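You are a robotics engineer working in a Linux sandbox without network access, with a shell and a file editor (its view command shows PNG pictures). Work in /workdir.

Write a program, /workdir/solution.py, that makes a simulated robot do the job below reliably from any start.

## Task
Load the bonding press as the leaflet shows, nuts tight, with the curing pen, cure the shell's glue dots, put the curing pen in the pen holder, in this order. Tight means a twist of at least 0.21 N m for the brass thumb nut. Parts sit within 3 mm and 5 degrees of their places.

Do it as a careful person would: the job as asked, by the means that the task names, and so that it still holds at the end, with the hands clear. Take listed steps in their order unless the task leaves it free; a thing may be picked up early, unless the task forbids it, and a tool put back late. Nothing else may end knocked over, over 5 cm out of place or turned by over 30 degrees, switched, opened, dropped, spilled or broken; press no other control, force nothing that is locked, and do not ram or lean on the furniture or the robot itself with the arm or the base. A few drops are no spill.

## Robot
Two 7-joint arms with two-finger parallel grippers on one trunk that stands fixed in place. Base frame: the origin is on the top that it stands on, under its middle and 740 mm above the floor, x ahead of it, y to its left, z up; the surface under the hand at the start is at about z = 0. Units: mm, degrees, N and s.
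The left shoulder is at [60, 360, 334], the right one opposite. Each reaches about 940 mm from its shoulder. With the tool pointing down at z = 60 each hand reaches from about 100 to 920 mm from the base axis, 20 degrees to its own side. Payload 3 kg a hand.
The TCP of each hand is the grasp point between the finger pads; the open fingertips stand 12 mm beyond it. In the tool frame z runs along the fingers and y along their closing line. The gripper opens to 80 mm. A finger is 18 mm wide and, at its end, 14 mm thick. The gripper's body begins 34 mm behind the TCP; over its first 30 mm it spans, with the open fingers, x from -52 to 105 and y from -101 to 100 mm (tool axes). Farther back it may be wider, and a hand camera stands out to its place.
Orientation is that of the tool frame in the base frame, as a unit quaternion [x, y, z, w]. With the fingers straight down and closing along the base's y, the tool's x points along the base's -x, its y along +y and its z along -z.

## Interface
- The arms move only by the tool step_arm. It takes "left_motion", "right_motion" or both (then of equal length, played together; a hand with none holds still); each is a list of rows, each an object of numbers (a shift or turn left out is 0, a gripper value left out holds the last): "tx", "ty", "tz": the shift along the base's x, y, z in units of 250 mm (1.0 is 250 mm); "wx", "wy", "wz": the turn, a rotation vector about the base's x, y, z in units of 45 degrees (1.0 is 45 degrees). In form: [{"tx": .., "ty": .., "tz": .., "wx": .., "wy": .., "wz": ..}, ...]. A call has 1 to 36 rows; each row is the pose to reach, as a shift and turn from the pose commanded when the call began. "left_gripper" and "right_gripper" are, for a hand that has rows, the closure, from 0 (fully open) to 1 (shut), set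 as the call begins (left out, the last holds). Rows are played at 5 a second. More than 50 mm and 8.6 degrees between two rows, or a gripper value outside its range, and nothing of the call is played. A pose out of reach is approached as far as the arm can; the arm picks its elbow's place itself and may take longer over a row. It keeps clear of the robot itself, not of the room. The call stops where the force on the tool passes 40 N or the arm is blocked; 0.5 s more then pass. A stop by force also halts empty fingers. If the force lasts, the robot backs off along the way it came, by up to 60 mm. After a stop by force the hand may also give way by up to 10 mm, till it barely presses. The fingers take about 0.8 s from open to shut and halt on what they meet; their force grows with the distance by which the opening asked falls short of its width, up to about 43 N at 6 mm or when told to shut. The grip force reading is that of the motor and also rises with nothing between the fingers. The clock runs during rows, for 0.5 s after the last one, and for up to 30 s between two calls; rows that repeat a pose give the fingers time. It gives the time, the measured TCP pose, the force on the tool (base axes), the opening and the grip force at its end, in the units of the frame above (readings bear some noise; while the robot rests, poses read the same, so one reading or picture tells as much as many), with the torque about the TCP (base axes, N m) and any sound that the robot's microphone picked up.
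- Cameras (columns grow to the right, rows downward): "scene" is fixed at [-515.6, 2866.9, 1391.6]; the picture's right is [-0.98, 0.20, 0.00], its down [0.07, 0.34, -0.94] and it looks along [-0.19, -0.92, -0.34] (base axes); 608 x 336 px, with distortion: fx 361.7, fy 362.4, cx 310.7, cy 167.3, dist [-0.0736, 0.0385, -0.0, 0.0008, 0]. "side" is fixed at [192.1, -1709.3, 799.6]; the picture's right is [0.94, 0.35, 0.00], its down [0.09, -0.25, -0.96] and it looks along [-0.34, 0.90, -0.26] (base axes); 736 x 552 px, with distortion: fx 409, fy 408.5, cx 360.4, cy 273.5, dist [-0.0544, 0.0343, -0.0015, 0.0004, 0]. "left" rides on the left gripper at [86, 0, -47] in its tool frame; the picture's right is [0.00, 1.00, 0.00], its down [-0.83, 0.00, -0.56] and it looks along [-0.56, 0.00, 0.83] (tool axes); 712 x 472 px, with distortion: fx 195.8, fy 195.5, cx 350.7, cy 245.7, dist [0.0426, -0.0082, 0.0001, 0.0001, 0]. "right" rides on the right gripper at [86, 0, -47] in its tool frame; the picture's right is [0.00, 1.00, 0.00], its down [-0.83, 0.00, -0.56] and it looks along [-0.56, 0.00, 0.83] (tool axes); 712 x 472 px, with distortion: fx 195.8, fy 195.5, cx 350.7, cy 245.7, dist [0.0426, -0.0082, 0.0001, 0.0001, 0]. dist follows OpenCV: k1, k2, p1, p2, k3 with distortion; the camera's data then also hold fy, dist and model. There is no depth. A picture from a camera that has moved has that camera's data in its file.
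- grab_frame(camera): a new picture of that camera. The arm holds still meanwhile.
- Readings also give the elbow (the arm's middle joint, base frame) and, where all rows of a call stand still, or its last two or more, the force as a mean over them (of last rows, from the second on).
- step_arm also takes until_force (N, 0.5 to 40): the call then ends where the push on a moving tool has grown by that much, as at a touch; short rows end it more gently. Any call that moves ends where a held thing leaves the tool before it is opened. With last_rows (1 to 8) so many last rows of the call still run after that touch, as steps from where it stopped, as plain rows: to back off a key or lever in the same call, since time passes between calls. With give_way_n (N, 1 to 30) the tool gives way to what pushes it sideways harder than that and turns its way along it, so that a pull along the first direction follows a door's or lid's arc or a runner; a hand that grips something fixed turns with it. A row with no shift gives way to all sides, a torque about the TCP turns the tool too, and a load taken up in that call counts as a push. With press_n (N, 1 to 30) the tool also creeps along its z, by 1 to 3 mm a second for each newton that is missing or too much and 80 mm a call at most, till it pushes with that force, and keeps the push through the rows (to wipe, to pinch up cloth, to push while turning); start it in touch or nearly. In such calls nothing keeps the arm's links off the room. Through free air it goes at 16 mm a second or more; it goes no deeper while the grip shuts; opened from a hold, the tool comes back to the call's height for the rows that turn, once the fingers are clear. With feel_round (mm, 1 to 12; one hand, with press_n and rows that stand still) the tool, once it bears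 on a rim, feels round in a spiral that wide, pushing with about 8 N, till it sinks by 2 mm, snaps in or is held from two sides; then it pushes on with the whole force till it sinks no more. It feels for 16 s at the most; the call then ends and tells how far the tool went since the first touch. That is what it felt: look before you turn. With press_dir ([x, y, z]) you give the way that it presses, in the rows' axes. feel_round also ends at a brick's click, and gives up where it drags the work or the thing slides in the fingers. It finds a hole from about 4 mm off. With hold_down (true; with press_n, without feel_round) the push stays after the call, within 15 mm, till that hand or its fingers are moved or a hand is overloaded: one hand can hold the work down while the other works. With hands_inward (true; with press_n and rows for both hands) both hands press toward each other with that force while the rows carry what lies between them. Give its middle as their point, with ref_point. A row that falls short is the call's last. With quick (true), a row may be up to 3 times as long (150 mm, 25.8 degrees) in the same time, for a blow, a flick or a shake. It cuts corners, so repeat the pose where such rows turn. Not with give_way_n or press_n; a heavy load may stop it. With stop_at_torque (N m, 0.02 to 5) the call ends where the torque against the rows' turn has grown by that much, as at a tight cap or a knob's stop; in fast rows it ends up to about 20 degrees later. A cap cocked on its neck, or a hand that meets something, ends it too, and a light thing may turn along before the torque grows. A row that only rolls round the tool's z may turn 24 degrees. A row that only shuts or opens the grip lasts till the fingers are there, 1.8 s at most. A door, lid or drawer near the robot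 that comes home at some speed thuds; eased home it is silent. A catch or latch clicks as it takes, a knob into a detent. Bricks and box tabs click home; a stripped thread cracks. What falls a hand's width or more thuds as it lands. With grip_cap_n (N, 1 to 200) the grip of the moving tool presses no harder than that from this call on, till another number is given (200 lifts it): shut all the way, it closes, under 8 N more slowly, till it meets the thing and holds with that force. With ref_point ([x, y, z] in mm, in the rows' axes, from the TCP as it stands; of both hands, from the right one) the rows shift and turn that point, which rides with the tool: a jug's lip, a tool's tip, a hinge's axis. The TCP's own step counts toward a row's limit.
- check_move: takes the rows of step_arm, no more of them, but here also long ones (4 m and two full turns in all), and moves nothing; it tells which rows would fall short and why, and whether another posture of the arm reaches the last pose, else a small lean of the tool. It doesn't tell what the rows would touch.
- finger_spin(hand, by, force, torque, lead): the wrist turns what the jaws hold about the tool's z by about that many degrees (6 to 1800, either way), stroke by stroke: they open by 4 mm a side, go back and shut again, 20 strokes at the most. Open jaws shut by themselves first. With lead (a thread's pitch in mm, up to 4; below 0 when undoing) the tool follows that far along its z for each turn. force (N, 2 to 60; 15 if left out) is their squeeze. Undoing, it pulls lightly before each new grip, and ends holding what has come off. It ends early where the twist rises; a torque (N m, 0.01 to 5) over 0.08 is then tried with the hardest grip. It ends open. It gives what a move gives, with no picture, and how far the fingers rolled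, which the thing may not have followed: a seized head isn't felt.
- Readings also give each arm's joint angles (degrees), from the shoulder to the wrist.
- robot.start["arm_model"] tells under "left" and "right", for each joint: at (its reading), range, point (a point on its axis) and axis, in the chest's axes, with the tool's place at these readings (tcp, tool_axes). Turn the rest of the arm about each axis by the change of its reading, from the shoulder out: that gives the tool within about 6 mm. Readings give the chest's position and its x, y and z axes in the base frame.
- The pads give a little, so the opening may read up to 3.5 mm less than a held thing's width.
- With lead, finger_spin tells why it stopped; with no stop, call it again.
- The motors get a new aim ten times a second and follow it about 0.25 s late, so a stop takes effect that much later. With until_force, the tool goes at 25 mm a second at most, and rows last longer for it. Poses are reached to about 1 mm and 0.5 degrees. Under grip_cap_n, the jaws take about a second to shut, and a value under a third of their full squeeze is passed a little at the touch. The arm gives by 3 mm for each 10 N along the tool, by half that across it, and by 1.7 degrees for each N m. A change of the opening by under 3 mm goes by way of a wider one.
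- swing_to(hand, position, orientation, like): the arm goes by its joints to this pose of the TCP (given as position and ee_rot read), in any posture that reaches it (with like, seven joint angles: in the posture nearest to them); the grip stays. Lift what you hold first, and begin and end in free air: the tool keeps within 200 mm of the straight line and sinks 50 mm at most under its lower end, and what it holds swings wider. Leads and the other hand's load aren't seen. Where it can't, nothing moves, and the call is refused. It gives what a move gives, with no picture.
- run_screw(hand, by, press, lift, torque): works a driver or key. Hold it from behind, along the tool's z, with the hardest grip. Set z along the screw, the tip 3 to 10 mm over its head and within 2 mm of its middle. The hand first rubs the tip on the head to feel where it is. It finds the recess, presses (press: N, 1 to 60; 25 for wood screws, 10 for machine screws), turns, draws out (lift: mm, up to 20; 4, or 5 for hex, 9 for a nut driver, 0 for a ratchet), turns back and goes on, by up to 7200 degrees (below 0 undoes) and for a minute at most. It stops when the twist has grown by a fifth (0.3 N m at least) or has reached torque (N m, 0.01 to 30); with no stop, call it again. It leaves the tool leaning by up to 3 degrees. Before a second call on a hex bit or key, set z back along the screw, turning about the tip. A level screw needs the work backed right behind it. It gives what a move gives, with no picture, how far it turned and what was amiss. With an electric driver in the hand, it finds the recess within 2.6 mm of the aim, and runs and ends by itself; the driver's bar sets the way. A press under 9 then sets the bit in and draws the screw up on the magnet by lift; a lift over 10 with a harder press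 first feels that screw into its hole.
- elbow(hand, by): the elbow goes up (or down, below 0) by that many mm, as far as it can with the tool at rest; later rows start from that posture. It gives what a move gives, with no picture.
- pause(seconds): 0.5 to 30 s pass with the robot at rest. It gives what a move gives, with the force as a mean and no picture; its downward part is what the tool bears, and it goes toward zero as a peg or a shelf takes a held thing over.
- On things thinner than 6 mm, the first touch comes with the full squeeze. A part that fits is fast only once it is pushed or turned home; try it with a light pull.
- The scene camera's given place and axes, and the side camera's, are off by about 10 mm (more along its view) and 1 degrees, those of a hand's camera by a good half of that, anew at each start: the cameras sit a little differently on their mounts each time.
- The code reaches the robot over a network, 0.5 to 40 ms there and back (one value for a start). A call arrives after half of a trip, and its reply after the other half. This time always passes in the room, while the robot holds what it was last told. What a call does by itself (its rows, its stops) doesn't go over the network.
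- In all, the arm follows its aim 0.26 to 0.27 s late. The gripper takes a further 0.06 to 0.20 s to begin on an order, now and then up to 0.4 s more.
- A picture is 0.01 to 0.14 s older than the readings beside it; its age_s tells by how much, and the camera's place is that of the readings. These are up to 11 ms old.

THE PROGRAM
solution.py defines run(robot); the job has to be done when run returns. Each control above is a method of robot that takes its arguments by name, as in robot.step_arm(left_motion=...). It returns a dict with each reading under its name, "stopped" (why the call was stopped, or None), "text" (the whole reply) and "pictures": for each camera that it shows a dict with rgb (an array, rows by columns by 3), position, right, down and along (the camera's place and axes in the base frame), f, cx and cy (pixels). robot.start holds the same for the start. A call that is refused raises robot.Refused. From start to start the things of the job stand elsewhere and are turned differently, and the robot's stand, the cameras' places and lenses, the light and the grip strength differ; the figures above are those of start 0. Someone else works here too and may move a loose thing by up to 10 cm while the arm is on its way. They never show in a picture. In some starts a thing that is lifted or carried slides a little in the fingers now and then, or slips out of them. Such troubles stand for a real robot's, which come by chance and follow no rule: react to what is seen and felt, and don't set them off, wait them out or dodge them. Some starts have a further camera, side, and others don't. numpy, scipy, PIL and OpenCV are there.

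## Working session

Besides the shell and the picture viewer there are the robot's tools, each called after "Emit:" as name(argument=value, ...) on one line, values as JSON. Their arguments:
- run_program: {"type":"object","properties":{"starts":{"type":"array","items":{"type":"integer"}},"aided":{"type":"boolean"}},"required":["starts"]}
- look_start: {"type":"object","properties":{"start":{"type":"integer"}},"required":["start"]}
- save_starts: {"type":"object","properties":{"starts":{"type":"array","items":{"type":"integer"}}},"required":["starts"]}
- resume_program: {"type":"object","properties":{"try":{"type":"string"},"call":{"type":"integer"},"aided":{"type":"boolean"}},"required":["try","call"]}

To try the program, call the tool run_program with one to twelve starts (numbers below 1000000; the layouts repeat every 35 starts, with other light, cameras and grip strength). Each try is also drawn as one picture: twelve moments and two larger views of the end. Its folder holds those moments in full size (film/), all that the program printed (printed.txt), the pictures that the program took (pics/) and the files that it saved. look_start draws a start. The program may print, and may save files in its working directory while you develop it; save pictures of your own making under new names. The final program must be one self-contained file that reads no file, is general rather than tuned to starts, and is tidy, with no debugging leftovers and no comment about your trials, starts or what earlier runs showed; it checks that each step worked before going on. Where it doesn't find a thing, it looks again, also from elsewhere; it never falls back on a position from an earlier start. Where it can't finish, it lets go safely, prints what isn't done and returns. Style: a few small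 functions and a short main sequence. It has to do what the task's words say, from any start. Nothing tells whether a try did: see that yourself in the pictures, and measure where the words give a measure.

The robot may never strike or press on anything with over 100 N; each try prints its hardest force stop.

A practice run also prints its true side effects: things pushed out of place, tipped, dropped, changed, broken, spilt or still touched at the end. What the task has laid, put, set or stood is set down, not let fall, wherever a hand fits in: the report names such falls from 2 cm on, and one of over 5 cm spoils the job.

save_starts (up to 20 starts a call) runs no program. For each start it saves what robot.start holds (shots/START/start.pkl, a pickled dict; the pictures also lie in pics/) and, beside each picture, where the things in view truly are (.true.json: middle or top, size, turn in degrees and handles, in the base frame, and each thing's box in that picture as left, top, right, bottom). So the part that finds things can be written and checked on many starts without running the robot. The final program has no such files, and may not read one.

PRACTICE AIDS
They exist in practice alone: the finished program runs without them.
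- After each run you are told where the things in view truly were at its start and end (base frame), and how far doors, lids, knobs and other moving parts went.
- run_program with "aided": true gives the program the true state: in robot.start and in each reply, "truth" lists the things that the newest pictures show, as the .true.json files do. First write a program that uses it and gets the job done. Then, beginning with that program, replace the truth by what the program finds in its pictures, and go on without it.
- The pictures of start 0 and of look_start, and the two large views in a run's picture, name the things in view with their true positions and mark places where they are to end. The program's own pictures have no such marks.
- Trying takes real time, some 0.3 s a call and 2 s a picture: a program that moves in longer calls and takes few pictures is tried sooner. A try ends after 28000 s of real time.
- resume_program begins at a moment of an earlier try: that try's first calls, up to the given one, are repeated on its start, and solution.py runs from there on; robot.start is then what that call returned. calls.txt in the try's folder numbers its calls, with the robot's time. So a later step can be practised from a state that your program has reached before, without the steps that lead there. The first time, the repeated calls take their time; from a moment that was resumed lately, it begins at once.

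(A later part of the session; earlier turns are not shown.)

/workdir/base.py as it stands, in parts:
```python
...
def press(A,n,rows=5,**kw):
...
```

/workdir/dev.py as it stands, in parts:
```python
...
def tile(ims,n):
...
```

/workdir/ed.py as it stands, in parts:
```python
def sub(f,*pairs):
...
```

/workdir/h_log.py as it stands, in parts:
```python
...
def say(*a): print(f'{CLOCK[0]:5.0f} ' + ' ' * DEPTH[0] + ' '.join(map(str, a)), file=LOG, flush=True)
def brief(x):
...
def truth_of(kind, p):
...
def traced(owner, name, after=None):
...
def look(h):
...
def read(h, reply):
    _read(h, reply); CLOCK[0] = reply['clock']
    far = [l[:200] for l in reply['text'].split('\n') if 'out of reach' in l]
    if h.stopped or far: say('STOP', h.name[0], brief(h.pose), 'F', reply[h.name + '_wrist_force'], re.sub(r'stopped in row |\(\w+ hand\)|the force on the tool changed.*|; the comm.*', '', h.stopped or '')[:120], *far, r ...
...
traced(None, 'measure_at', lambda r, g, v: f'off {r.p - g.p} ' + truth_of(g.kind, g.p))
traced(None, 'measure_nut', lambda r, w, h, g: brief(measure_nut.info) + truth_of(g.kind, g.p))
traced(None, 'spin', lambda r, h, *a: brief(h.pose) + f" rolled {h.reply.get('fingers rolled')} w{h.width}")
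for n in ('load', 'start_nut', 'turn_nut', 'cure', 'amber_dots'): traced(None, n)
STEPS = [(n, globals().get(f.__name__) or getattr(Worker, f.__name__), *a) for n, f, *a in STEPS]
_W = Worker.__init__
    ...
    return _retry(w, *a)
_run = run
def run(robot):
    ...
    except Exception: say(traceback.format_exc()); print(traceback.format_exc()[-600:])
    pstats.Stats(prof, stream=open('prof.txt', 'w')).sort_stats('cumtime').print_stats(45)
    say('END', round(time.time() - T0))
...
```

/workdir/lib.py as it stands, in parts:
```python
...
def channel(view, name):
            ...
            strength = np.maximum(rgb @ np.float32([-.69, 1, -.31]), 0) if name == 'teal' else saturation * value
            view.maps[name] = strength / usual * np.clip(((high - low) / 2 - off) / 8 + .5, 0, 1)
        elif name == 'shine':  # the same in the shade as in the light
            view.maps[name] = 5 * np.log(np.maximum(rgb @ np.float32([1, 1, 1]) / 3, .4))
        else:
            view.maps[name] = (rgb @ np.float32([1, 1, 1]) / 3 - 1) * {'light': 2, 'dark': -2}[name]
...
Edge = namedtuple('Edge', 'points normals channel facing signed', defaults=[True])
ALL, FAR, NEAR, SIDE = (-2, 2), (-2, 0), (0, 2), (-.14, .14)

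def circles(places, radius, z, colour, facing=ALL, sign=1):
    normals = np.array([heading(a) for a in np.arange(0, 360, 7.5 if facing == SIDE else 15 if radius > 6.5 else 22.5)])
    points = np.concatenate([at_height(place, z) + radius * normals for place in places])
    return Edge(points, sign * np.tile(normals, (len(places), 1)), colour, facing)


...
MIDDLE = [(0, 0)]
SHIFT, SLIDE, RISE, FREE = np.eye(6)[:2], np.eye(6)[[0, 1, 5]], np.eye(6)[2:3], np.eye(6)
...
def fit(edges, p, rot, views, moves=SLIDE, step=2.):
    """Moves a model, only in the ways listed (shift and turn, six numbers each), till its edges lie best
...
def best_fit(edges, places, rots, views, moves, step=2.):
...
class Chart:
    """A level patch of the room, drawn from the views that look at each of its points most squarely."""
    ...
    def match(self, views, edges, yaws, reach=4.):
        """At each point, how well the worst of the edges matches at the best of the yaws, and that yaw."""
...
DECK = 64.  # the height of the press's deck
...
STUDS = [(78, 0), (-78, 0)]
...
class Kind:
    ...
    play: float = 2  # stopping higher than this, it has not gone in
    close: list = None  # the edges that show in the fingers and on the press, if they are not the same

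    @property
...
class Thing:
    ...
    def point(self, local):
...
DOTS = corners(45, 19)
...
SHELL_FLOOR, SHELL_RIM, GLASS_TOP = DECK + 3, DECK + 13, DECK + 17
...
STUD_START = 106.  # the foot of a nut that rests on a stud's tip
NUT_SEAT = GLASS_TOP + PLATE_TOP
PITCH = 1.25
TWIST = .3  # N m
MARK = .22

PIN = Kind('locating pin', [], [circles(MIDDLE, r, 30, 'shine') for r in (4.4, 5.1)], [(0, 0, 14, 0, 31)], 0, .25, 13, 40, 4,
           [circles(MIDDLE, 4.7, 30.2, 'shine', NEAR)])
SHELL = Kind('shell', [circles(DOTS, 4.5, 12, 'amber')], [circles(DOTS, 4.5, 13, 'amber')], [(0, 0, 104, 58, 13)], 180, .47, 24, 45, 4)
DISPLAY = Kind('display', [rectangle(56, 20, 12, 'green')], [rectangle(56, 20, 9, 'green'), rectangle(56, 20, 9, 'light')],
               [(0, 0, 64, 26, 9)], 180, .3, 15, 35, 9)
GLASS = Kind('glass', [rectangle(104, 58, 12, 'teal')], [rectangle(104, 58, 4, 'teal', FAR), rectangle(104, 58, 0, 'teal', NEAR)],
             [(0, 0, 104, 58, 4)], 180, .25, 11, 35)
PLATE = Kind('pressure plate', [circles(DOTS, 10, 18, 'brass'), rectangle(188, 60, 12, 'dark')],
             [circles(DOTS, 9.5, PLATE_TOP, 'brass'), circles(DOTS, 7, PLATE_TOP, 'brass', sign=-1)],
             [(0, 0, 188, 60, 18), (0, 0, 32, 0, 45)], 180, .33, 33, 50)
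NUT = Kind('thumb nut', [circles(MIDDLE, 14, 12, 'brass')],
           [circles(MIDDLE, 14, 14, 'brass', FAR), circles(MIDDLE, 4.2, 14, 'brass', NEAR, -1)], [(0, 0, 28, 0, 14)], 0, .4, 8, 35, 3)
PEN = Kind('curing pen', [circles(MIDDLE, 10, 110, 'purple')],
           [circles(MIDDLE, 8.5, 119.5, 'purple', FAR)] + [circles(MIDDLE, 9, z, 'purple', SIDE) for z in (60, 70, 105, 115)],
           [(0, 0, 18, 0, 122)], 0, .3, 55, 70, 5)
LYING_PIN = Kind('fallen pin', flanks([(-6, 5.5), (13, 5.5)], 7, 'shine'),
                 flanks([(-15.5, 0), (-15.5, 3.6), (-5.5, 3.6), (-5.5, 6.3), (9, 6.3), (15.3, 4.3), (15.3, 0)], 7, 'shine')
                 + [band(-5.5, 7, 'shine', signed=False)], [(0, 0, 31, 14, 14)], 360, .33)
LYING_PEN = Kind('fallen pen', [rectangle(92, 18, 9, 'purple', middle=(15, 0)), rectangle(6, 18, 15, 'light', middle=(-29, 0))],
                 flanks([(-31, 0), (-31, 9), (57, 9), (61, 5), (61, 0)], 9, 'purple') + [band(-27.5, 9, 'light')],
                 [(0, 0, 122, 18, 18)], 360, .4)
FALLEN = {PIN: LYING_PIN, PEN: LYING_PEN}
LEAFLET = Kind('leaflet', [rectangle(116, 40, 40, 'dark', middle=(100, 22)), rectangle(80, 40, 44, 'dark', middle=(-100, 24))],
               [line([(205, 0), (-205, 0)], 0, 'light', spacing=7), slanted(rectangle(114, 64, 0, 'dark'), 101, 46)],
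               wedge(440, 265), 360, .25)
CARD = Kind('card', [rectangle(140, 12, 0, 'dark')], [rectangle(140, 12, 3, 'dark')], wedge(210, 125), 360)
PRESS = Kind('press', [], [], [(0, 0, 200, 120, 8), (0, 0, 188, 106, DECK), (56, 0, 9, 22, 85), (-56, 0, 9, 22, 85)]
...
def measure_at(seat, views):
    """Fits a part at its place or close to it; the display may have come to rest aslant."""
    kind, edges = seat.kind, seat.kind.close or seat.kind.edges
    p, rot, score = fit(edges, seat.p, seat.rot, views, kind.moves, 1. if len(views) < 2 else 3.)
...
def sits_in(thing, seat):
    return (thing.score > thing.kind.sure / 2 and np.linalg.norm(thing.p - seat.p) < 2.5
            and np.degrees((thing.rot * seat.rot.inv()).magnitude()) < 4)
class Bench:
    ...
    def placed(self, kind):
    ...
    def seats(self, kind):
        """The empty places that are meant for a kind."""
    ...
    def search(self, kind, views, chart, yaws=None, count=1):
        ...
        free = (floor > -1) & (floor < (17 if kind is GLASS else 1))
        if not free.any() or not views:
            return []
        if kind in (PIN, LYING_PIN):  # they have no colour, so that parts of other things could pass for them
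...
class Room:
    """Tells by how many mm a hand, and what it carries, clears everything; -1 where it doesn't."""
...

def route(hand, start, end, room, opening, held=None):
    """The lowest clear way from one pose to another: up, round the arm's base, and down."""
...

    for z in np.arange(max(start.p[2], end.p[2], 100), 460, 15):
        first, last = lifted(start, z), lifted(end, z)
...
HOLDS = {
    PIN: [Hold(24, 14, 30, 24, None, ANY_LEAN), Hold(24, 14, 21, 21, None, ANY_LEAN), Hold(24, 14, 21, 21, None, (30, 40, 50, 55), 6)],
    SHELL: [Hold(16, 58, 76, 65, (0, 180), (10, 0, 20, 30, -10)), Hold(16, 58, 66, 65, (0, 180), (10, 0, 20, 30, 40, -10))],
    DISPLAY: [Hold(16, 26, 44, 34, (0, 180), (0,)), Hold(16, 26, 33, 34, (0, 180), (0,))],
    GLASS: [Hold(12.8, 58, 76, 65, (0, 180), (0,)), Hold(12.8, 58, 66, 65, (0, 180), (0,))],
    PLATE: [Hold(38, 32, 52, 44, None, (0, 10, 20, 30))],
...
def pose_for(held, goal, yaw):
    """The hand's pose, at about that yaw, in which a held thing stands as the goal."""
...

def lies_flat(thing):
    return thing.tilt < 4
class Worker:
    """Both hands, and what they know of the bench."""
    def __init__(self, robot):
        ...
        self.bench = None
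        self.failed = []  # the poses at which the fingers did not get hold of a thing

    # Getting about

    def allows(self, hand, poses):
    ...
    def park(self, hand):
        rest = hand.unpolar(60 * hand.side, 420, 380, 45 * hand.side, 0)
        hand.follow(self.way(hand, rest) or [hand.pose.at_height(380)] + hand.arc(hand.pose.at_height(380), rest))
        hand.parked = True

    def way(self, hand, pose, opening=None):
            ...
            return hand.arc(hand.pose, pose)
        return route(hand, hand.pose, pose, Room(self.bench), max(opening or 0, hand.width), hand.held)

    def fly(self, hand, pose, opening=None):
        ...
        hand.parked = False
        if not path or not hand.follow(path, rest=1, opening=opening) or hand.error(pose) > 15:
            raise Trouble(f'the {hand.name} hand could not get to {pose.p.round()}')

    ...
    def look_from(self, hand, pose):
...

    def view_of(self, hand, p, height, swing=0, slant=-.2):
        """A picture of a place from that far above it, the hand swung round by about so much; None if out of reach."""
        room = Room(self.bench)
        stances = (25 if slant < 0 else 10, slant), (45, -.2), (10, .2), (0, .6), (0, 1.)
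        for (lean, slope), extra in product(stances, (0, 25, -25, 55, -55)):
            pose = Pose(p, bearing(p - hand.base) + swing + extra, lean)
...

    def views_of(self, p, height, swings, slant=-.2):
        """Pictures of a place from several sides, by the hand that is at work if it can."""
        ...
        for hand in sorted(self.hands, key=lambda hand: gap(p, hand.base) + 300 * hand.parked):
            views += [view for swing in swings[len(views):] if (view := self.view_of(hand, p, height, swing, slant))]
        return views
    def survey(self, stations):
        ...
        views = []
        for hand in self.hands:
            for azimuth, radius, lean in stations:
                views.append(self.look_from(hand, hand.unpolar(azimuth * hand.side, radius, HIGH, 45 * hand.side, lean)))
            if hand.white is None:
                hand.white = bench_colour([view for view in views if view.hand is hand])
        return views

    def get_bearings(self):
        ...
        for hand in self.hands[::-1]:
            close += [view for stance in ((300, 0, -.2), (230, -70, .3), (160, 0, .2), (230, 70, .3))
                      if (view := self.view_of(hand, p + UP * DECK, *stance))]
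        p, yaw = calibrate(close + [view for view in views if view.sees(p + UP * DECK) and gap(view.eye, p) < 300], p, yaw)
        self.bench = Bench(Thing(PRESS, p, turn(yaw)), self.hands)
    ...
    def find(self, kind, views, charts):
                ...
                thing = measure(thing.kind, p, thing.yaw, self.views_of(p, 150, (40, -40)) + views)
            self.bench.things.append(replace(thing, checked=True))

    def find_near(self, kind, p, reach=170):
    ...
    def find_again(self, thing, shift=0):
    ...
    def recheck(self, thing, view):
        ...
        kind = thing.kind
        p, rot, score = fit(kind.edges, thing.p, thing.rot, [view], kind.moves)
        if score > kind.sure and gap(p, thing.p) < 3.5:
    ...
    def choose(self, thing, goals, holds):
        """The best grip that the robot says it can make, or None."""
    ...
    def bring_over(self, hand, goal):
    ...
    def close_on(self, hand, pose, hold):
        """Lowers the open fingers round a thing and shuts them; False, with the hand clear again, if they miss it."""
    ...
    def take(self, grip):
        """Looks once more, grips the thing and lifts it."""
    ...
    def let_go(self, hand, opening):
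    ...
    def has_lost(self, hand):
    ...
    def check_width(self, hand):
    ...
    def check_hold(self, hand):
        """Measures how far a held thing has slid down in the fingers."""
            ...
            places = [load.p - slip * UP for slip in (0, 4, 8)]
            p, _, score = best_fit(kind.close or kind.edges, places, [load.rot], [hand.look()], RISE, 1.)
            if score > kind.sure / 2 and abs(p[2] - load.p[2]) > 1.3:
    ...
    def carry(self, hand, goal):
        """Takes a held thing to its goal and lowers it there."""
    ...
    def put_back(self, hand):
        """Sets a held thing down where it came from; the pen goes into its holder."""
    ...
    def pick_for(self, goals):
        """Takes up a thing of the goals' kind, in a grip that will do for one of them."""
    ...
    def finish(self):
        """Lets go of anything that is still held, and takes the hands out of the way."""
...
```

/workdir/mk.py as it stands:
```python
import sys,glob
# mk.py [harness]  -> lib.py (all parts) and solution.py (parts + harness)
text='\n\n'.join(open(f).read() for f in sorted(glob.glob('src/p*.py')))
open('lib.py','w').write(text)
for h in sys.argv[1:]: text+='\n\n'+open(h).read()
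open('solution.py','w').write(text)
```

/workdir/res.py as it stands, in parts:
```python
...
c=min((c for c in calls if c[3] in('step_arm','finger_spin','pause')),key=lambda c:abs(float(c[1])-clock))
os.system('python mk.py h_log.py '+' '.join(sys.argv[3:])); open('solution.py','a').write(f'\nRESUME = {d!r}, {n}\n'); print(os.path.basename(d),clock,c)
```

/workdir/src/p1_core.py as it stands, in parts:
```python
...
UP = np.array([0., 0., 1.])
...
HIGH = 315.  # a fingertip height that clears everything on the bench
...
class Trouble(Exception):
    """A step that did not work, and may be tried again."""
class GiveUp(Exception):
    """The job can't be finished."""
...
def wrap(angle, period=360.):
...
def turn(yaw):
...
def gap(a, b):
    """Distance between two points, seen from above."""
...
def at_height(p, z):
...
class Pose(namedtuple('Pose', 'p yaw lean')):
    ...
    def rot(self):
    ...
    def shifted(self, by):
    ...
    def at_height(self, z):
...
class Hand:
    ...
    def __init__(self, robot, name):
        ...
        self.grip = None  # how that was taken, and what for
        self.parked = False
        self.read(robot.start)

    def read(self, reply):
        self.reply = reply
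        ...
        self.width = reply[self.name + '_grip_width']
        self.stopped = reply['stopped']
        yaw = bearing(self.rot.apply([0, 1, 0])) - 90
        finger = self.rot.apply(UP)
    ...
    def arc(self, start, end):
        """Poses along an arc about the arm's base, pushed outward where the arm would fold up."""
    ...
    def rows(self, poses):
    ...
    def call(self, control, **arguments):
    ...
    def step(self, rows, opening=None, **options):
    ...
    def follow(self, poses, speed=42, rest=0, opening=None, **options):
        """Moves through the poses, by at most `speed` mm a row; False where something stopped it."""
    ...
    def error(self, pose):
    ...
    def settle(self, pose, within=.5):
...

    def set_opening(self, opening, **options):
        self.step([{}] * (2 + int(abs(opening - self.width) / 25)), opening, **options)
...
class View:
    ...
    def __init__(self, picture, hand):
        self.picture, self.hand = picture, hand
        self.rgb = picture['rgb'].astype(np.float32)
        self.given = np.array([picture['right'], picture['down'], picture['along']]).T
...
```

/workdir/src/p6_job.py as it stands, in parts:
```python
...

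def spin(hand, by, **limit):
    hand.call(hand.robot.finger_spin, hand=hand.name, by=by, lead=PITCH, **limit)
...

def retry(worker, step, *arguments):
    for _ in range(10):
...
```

```bash
cd /workdir; mkdir -p old/runs; mv runs/027_start2 old/runs/; cp -r src src_bak2; cat ed.py; python - <<'E'
from ed import sub
sub('p1',
("""        self.parked = False
        self.read(robot.start)
""","""        self.parked = False
        self.read(robot.start)
        self.home = self.joints
"""),
("""        self.stopped = reply['stopped']
""","""        self.joints = list(reply[self.name + '_joint angles'])
        self.stopped = reply['stopped']
"""),
("""    def set_opening(self""","""    def unwind(self):
        \"\"\"Rolls the wrist back toward the middle of its range.\"\"\"
        by = -self.side * (self.joints[6] + 45)
        self.follow([self.pose._replace(yaw=self.pose.yaw + by * k) for k in (.5, 1)])

    def swing_to(self, pose):
        self.call(self.robot.swing_to, hand=self.name, position=pose.p.tolist(), orientation=pose.rot.as_quat().tolist(), like=self.home)

    def set_opening(self"""),
("""        self.picture, self.hand = picture, hand
""","""        self.picture, self.hand, self.pose = picture, hand, hand.pose
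"""))
sub('p2',
("""            view.maps[name] = strength / usual * np.clip(((high - low) / 2 - off) / 8 + .5, 0, 1)
""","""            view.maps[name] = strength / usual * np.clip(((high - low) / 2 - off) / 8 + .5, 0, 1)
            if name == 'brass':  # its glare burns out red and green alike
                view.maps[name][(view.rgb[..., :2].min(-1) > 235) & (saturation > .12)] = 1.5
"""),
("""def circles(places, radius, z, colour, facing=ALL, sign=1):
""","""def circles(places, radius, z, colour, facing=ALL, sign=1):
    \"\"\"Level circles. With sign -1 the channel is higher outside, with 0 on either side.\"\"\"
"""),
("""    return Edge(points, sign * np.tile(normals, (len(places), 1)), colour, facing)
""","""    return Edge(points, (sign or 1) * np.tile(normals, (len(places), 1)), colour, facing, sign != 0)
"""))
sub('p3',
("""    close: list = None  # the edges that show in the fingers and on the press, if they are not the same
""",""),
("""[(0, 0, 14, 0, 31)], 0, .25, 13, 40, 4,
           [circles(MIDDLE, 4.7, 30.2, 'shine', NEAR)])
""","""[(0, 0, 14, 0, 31)], 0, .25, 15, 40, 4)
"""),
("""FALLEN = {PIN: LYING_PIN, PEN: LYING_PEN}
""","""FALLEN = {PIN: LYING_PIN, PEN: LYING_PEN}
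# The edges that show best in the fingers and on the press, where they are not the usual ones.
IN_HAND = {PIN: [circles(MIDDLE, 4.8, 30.6, 'shine', sign=0)], PEN: [circles(MIDDLE, 7, 122, 'dark', FAR)]}
IN_PLACE = {PIN: [circles(MIDDLE, 4.7, 30.2, 'shine', NEAR)]}
"""),
("seat.kind, seat.kind.close or seat.kind.edges","seat.kind, IN_PLACE.get(seat.kind, seat.kind.edges)"),
("""    return (thing.score > thing.kind.sure / 2 and np""","""    return (thing.score > (.6 if thing.kind is PIN else thing.kind.sure / 2) and np"""),
("""        if not free.any() or not views:
""","""        if chart.level:
            free = cv2.erode(np.uint8(free), np.ones((7, 7))) > 0
        if not free.any() or not views:
"""))
sub('p4',
("""def route(hand, start, end, room, opening, held=None):""","""def route(hand, start, end, room, opening, held=None, lowest=100):"""),
("max(start.p[2], end.p[2], 100)","max(start.p[2], end.p[2], lowest)"))
sub('p5',
("""        self.failed = []  # the poses at which the fingers did not get hold of a thing
""","""        self.failed = []  # the poses at which the fingers did not get hold of a thing
        self.bumps = 0  # how often a hand has met something on its way
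        self.amber = {}  # the glue dots that are still to be cured, each with a view of it
"""),
("""        hand.follow(self.way(hand, rest) or [hand.pose.at_height(380)] + hand.arc(hand.pose.at_height(380), rest))
        hand.parked = True
""","""        hand.follow(self.way(hand, rest) or [hand.pose.at_height(380)])
        if hand.error(rest) > 15 and hand.p[2] > HIGH:
            hand.swing_to(rest)
        if hand.error(rest) > 15:
            raise Trouble(f'the {hand.name} hand could not get out of the way')
        hand.parked = True
"""),
("""max(opening or 0, hand.width), hand.held)
""","""max(opening or 0, hand.width), hand.held,
                     HIGH if self.bumps else 100)
"""),
("""        if not path or not hand.follow(path, rest=1, opening=opening) or hand.error(pose) > 15:
            raise""","""        if path and not hand.follow(path, rest=1, opening=opening):
            if hand.held:
                self.check_width(hand)
            self.bumps += 1
            if self.bumps > 4:
                raise GiveUp('something keeps being in the way')
        if hand.error(pose) > 15:
            raise"""),
("""    def view_of(self, hand, p, height, swing=0, slant=-.2):
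        \"\"\"A picture of a place from that far above it, the hand swung round by about so much; None if out of reach.\"\"\"
        room = Room(self.bench)
        stances = (25 if slant < 0 else 10, slant), (45, -.2), (10, .2), (0, .6), (0, 1.)
""","""    def view_of(self, hand, p, height, swing=0, stances=STANCES):
        \"\"\"A picture of a place from that far above it, the hand swung round by about so much; None if out of reach.\"\"\"
        room = Room(self.bench)
"""),
("def views_of(self, p, height, swings, slant=-.2):","def views_of(self, p, height, swings, stances=STANCES):"),
("self.view_of(hand, p, height, swing, slant))]","self.view_of(hand, p, height, swing, stances))]"),
("""            close += [view for stance in ((300, 0, -.2), (230, -70, .3), (160, 0, .2), (230, 70, .3))
                      if (view := self.view_of(hand, p + UP * DECK, *stance))]
""","""            close += [view for height, swing, first in ((300, 0, 0), (230, -70, 2), (160, 0, 2), (230, 70, 2))
                      if (view := self.view_of(hand, p + UP * DECK, height, swing, STANCES[first:] + STANCES[:first]))]
"""),
("""def lies_flat(thing):""","""# How a hand stands to look at a place, by merit: its lean, and the slope at which the camera looks ahead.
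STANCES = (25, -.2), (45, -.2), (10, .25), (0, .6), (0, 1.)
STRAIGHT_DOWN = (10, 0), (25, 0), (45, 0), (0, 0)


def lies_flat(thing):"""),
("fit(kind.edges, thing.p, thing.rot, [view], kind.moves)","fit(kind.edges, thing.p, thing.rot, [view], kind.moves, 1.)"),
("best_fit(kind.close or kind.edges, places","best_fit(IN_HAND.get(kind, kind.edges), places"),
("""            self.bench.things.append(replace(thing, checked=True))
""","""            on_stud = kind is NUT and any(gap(thing.p, self.bench.press.point([*stud, 0])) < 6 for stud in STUDS)
            self.bench.things.append(replace(thing, checked=True, placed=on_stud))
"""),
("""        for hand in self.hands:
            with suppress(Trouble):
                if hand.held and not self.has_lost(hand):
                    self.put_back(hand)
            with suppress(Trouble):
""","""        for hand in self.hands:
            with suppress(Trouble, GiveUp):
                if hand.held and not self.has_lost(hand):
                    self.put_back(hand)
            with suppress(Trouble):
"""))
s=open('src/p6_job.py').read()
a=s.index('def spin('); b=s.index('def retry(')
s=s[:a]+'''def spin(worker, hand, nut, by, **limit):
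    """Turns the nut that is between the fingers, lets go and sees how far down it is. True where it was tight."""
    hand.call(hand.robot.finger_spin, hand=hand.name, by=by, lead=PITCH, force=SPIN_GRIP, **limit)
    tight = 'torque asked for' in (hand.stopped or '')
    worker.let_go(hand, hand.width)
    hand.unwind()
    places = [at_height(nut.p, z) for z in (NUT_SEAT, 102, STUD_START)]
    p, _, score = best_fit(NUT.edges, places, [nut.rot], [hand.look()], RISE, 1.)
    if score < NUT.sure / 2:
        p, _, score = best_fit(NUT.edges, places, [nut.rot], worker.views_of(nut.p, 130, (0, 70), STANCES[::-1]), RISE, 1.)
    if score < NUT.sure / 2:
        worker.find_again(nut)
        raise Trouble('a thumb nut is not on its stud')
    nut.p = p
    return tight


def turn_nut(worker, nut, by, **limit):
    """Takes hold of a nut on its stud and turns it. True where it was tight."""
    grip = worker.choose(nut, [nut], HOLDS[NUT])
    if not grip:
        raise GiveUp('no hand can get at a thumb nut')
    worker.fly(grip.hand, grip.take.shifted(40 * UP), grip.hold.wide)
    if not worker.close_on(grip.hand, grip.take, grip.hold):
        raise Trouble('the fingers did not get hold of a thumb nut')
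    return spin(worker, grip.hand, nut, by, **limit)


def run_nuts_down(worker):
    """Sets each nut on a stud and turns it down to just above the plate, which so stays level."""
    for _ in range(12):
        if high := [nut for nut in worker.bench.placed(NUT) if nut.p[2] > NUT_SEAT + 1]:
            turn_nut(worker, high[0], min((high[0].p[2] - NUT_SEAT - .3) / PITCH * 360, 1080))
        elif seats := worker.bench.seats(NUT):
            grip = worker.pick_for(seats)
            worker.carry(grip.hand, grip.goal)
            worker.bench.things.append(grip.goal)
            spin(worker, grip.hand, grip.goal, 1080)
        else:
            return
    raise GiveUp('a thumb nut does not go down its stud')


def tighten_nuts(worker):
    run_nuts_down(worker)
    first, second = worker.bench.placed(NUT)
    for nut in second, first, second:
        if not any(turn_nut(worker, nut, 900, torque=TWIST) for _ in range(4)):
            raise GiveUp('a thumb nut does not get tight')


def note_dots(worker):
    """Takes a picture of each glue dot through its ring in the plate."""
    for dot in DOTS:
        views = worker.views_of(worker.bench.press.point([*dot, SHELL_RIM]), 125, (0,), STRAIGHT_DOWN)
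        if not views:
            raise Trouble('a glue dot is not in sight')
        worker.amber[dot] = views[0]


def is_pale(worker, dot):
    """Tells whether a dot looks less red than it did from the same place before."""
    before = worker.amber[dot]
    points = Chart(worker.bench.press.point([*dot, SHELL_RIM]), (2.5, 2.5), .25).points(0)
    colours = [view.sample(view.rgb, points).mean((0, 1)) for view in (before, worker.look_from(before.hand, before.pose))]
    change = np.log(colours[1] / colours[0]) @ [-1, .5, .5]
    is_pale.info = change, colours
    return change > .012


def shine_on(worker, hand, spot):
    """Holds the pen's tip over a glue dot."""
    worker.bring_over(hand, spot)
    worker.check_hold(hand)
    pose = pose_for(hand.held, spot, hand.pose.yaw)
    hand.follow([pose], speed=8, until_force=4)
    hand.settle(pose)
    hand.call(worker.robot.pause, seconds=4.5)
    hand.follow([pose.shifted(35 * UP)], speed=15)


def cure(worker):
    """Cures the dots, puts the pen back and looks at them; those that are still amber get another go."""
    for _ in range(3):
        load(worker, PEN)
        spots = [Thing(PEN, worker.bench.press.point([*dot, NUT_SEAT + 10]), turn(0)) for dot in worker.amber]
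        hand = worker.pick_for(spots[:1]).hand
        for spot in spots:
            shine_on(worker, hand, spot)
        place(worker, hand, worker.bench.seats(PEN)[0])
        worker.amber = {dot: view for dot, view in worker.amber.items() if not is_pale(worker, dot)}
        if not worker.amber:
            return
    raise GiveUp('a glue dot still looks amber')


STEPS = [('finding the press and the parts', Worker.get_bearings),
         *((f'loading the {kind.name}' + 's' * (kind is PIN), load, kind) for kind in (PIN, SHELL, DISPLAY, GLASS, PLATE)),
         ('tightening the nuts', tighten_nuts),
         ('looking at the glue dots', note_dots),
         ('curing the glue dots and putting the pen back', cure)]


'''+s[b:]
open('src/p6_job.py','w').write(s)
sub('p3',("TWIST = .3  # N m\n","TWIST = .3  # N m\nSPIN_GRIP = 25  # N\n"))
sub('h_log.py',
("""traced(None, 'measure_nut', lambda r, w, h, g: brief(measure_nut.info) + truth_of(g.kind, g.p))
traced(None, 'spin', lambda r, h, *a: brief(h.pose) + f" rolled {h.reply.get('fingers rolled')} w{h.width}")
for n in ('load', 'start_nut', 'turn_nut', 'cure', 'amber_dots'): traced(None, n)
""","""traced(None, 'spin', lambda r, w, h, g, *a: brief(g) + truth_of(g.kind, g.p) + f' j7 {h.joints[6]}')
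traced(None, 'is_pale', lambda r, *a: f'{is_pale.info[0]:.3f} {is_pale.info[1]}')
traced(Hand, 'swing_to')
for n in ('load', 'cure'): traced(None, n)
"""),
("""    far = [l[:200]""","""    if 'fingers rolled' in reply: say('SPUN', brief(h.pose), 'rolled', reply['fingers rolled'], 'strokes', reply.get('strokes'), reply[h.name + '_joint angles'], reply[h.name + '_torque'], reply.get('sound', ''))
    for l in reply['text'].split('\\n'):
        if re.match('sound|heard|microphone', l): say('SOUND', l[:100])
    far = [l[:200]"""),
("""    pstats.Stats(""","""    if AIDED[0] and 'probe' in globals():
        try: probe(WORKER)
        except Exception: say(traceback.format_exc())
    pstats.Stats("""))
s=open('h_log.py').read()
a=s.index("KN = {"); b=s.index("_run = run")
open('h_log.py','w').write(s[:a]+s[b:])
open('h_probe.py','w').write('''
def probe(w):
    for nut in w.bench.placed(NUT):
        g = w.choose(nut, [nut], HOLDS[NUT]); h = g.hand
        w.fly(h, g.take.shifted(40 * UP), g.hold.wide); h.look(); say('PROBE before', truth_of(NUT, nut.p))
        w.close_on(h, g.take, g.hold); h.step([{}] * 3)
        y0 = h.pose.yaw; t0 = h.reply[h.name + '_torque'][2]
        for k in range(14):
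            h.step(h.rows([h.pose._replace(yaw=h.pose.yaw - .6)] * 2))
            t = h.reply[h.name + '_torque'][2] - t0
            say('PROBE', round(wrap(h.pose.yaw - y0), 1), round(t, 3))
            if abs(t) > .4: break
        w.let_go(h, 40); h.look(); say('PROBE after', truth_of(NUT, nut.p))
    w.finish()
''')
E
python mk.py h_log.py h_probe.py; grep -rh -i "sound\|thud\|click" runs/0[012]*/printed.txt | cut -c1-200 | sort | uniq -c | head; python -c "import lib"
```

```text
def sub(f,*pairs):
    import glob
    f=glob.glob(f'/workdir/src/{f}*')[0] if len(f)==2 else f
    s=open(f).read()
    for a,b in pairs:
        assert a in s,(f,a); s=s.replace(a,b)
    open(f,'w').write(s)
```

```bash
cd /workdir; python - <<'E'
from ed import sub
s=open('src/p6_job.py').read()
a=s.index('def run_nuts_down('); b=s.index('def note_dots(')
s=s[:a]+'''def start_nuts(worker):
    while seats := worker.bench.seats(NUT):
        grip = worker.pick_for(seats)
        worker.carry(grip.hand, grip.goal)
        worker.bench.things.append(grip.goal)
        spin(worker, grip.hand, grip.goal, 1080)


def tighten_nuts(worker):
    """Runs both nuts down to just above the plate, so that it stays level, and then tightens them in turn."""
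    start_nuts(worker)
    first, second = worker.bench.placed(NUT)
    for nut in second, first:
        for _ in range(3):
            if nut.p[2] < NUT_SEAT + 1 or turn_nut(worker, nut, (nut.p[2] - NUT_SEAT - .3) / PITCH * 360):
                break
    for nut in first, second, first:
        if not any('torque asked for' in turn_nut(worker, nut, 900, torque=TWIST) for _ in range(4)):
            raise GiveUp('a thumb nut does not get tight')
    if max(first.p[2], second.p[2]) > NUT_SEAT + 4:
        raise GiveUp('a thumb nut is stuck above the plate')


'''+s[b:]
open('src/p6_job.py','w').write(s)
sub('p6',("""lets go and sees how far down it is. True where it was tight.""","""lets go and sees how far down it is. Tells what stopped it, if anything."""),
("""    tight = 'torque asked for' in (hand.stopped or '')
""","""    stopped = hand.stopped or ''
"""),("    return tight\n","    return stopped\n"),("by=by, lead","by=min(by, 1260), lead"),
("""turns it. True where it was tight.""","""turns it."""))
E
python mk.py h_log.py h_probe.py; python -c "import lib"; nproc
```

```text
2
```

Emit:
run_program(starts=[5,4,11,32], aided=true)

```text
start 5: the program ran to its end; ended at 961 s after 688 calls; force stops 0; side effects: none; picture: runs/029_start5/film.png
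truly, at the start (base frame, mm): locating pin middle [370.0, 189.0, 16.0], turned 91.0 degrees; locating pin middle [431.0, 37.0, 16.0], turned 81.0 degrees; locating pin middle [475.0, 56.0, 16.0], turned 115.0 degrees; locating pin middle [326.0, 157.0, 16.0], turned -51.0 degrees; grey cover shell middle [365.0, 337.0, 7.0], turned 68.0 degrees; green display middle [537.0, 350.0, 5.0], turned -67.0 degrees; cover glass middle [455.0, 330.0, 16.0], turned -90.0 degrees; black pressure plate middle [168.0, -137.0, 23.0], turned -11.0 degrees; brass thumb nut middle [209.0, -299.0, 7.0], turned -7.0 degrees; brass thumb nut middle [492.0, -345.0, 7.0], turned -51.0 degrees; curing pen middle [390.0, -320.0, 67.0], turned -90.0 degrees; pen holder top [390.0, -320.0, 6.0], turned -90.0 degrees; leaflet middle [635.0, 72.0, 133.0], turned -98.0 degrees
truly, at the end (base frame, mm): locating pin middle [238.0, 86.0, 70.0], turned -178.0 degrees; locating pin middle [238.0, 14.0, 70.0], turned 156.0 degrees; locating pin middle [312.0, 86.0, 70.0], turned -13.0 degrees; locating pin middle [312.0, 14.0, 70.0], turned -82.0 degrees; grey cover shell middle [275.0, 50.0, 71.0], turned 90.0 degrees; green display middle [275.0, 49.0, 72.0], turned -90.0 degrees; cover glass middle [275.0, 50.0, 79.0], turned -90.0 degrees; black pressure plate middle [275.0, 51.0, 103.0], turned -90.0 degrees; brass thumb nut middle [275.0, -28.0, 110.0], turned -100.0 degrees; brass thumb nut middle [478.0, -330.0, 14.0], turned 51.0 degrees; curing pen middle [390.0, -320.0, 67.0], turned -90.0 degrees; pen holder top [390.0, -320.0, 6.0], turned -90.0 degrees
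Trying again: the locating pin slipped out of the fingers
Trying again: the locating pin would not go into its place
Trying again: the locating pin is not where it was
Trying again: the thumb nut slipped out of the fingers
Stopped, since no thumb nut is to be found. Not done: tightening the nuts, looking at the glue dots, curing the glue dots and putting the pen back

start 4: the program ran to its end; ended at 368 s after 247 calls; force stops 2, the hardest at 40 N; side effects: none; picture: runs/029_start4/film.png
truly, at the start (base frame, mm): locating pin middle [314.0, 59.0, 16.0], turned 78.0 degrees; locating pin middle [354.0, 55.0, 16.0], turned -117.0 degrees; grey cover shell middle [294.0, 218.0, 7.0], turned -136.0 degrees; green display middle [8.0, 241.0, 5.0], turned -119.0 degrees; cover glass middle [360.0, 335.0, 16.0], turned -75.0 degrees; black pressure plate middle [189.0, -153.0, 23.0], turned -112.0 degrees; brass thumb nut middle [378.0, -218.0, 7.0], turned 66.0 degrees; brass thumb nut middle [313.0, -73.0, 7.0], turned 154.0 degrees; curing pen middle [290.0, -320.0, 67.0], turned -90.0 degrees; pen holder top [290.0, -320.0, 6.0], turned -90.0 degrees; leaflet middle [536.0, 36.0, 133.0], turned -96.0 degrees
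truly, at the end (base frame, mm): locating pin middle [212.0, 86.0, 70.0], turned -179.0 degrees; locating pin middle [138.0, 15.0, 70.0], turned -103.0 degrees; locating pin middle [138.0, 86.0, 70.0], turned -160.0 degrees; locating pin middle [212.0, 14.0, 70.0], turned 8.0 degrees; grey cover shell middle [175.0, 50.0, 71.0], turned -90.0 degrees; green display middle [8.0, 241.0, 5.0], turned -119.0 degrees; cover glass middle [360.0, 335.0, 16.0], turned -75.0 degrees; black pressure plate middle [189.0, -153.0, 23.0], turned -112.0 degrees; brass thumb nut middle [378.0, -218.0, 7.0], turned 66.0 degrees; brass thumb nut middle [313.0, -73.0, 7.0], turned 154.0 degrees; curing pen middle [290.0, -320.0, 67.0], turned -90.0 degrees; pen holder top [290.0, -320.0, 6.0], turned -90.0 degrees
Stopped, since no hand can get at the display. Not done: loading the display, loading the glass, loading the pressure plate, tightening the nuts, looking at the glue dots, curing the glue dots and putting the pen back

start 11: the program ran to its end; ended at 1413 s after 768 calls; force stops 0; side effects: none; picture: runs/029_start11/film.png
truly, at the start (base frame, mm): locating pin middle [351.0, 243.0, 16.0], turned -45.0 degrees; locating pin middle [356.0, 107.0, 16.0], turned 109.0 degrees; grey cover shell middle [392.0, -188.0, 7.0], turned 154.0 degrees; green display middle [342.0, 344.0, 5.0], turned -108.0 degrees; cover glass middle [436.0, 228.0, 12.0], turned -72.0 degrees; black pressure plate middle [182.0, -371.0, 23.0], turned -76.0 degrees; brass thumb nut middle [260.0, -231.0, 7.0], turned 136.0 degrees; curing pen middle [340.0, -370.0, 67.0], turned -90.0 degrees; pen holder top [340.0, -370.0, 6.0], turned -90.0 degrees; leaflet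 middle [603.0, -2.0, 133.0], turned -90.0 degrees
truly, at the end (base frame, mm): locating pin middle [262.0, -36.0, 70.0], turned 56.0 degrees; locating pin middle [262.0, 36.0, 70.0], turned 168.0 degrees; grey cover shell middle [225.0, 0.0, 70.0], turned 90.0 degrees; cover glass middle [224.0, -1.0, 79.0], turned -90.0 degrees; black pressure plate middle [225.0, 0.0, 103.0], turned -90.0 degrees; brass thumb nut middle [225.0, 78.0, 106.0], turned -140.0 degrees; brass thumb nut middle [225.0, -78.0, 106.0], turned -178.0 degrees; curing pen middle [339.0, -371.0, 67.0], turned -90.0 degrees; pen holder top [340.0, -370.0, 6.0], turned -90.0 degrees
Trying again: the glass slipped out of the fingers
Trying again: the glass is not where it was
Trying again: the pressure plate slipped out of the fingers

start 32: the program ran to its end; ended at 189 s after 97 calls; force stops 0; side effects: none; picture: runs/029_start32/film.png
truly, at the start (base frame, mm): locating pin middle [376.0, 51.0, 16.0], turned -106.0 degrees; locating pin middle [484.0, 122.0, 16.0], turned 7.0 degrees; locating pin middle [211.0, -161.0, 16.0], turned 114.0 degrees; grey cover shell middle [93.0, 132.0, 7.0], turned -142.0 degrees; green display middle [430.0, -240.0, 5.0], turned -27.0 degrees; cover glass middle [524.0, 35.0, 2.0], turned -95.0 degrees; black pressure plate middle [249.0, -527.0, 23.0], turned 64.0 degrees; brass thumb nut middle [403.0, -480.0, 7.0], turned -24.0 degrees; brass thumb nut middle [412.0, -337.0, 7.0], turned -20.0 degrees; curing pen middle [390.0, -620.0, 67.0], turned -90.0 degrees; pen holder top [390.0, -620.0, 6.0], turned -90.0 degrees; leaflet middle [621.0, -279.0, 133.0], turned -85.0 degrees
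truly, at the end (base frame, mm): locating pin middle [484.0, 122.0, 16.0], turned 7.0 degrees; locating pin middle [217.0, 38.0, 7.0], turned 91.0 degrees; locating pin middle [211.0, -161.0, 16.0], turned 114.0 degrees; grey cover shell middle [93.0, 132.0, 7.0], turned -142.0 degrees; green display middle [430.0, -240.0, 5.0], turned -27.0 degrees; cover glass middle [524.0, 35.0, 2.0], turned -95.0 degrees; black pressure plate middle [249.0, -527.0, 23.0], turned 64.0 degrees; brass thumb nut middle [403.0, -480.0, 7.0], turned -24.0 degrees; brass thumb nut middle [412.0, -337.0, 7.0], turned -20.0 degrees; curing pen middle [390.0, -620.0, 67.0], turned -90.0 degrees; pen holder top [390.0, -620.0, 6.0], turned -90.0 degrees
Stopped, since no hand can get at the locating pin. Not done: loading the locating pins, loading the shell, loading the display, loading the glass, loading the pressure plate, tightening the nuts, looking at the glue dots, curing the glue dots and putting the pen back
```

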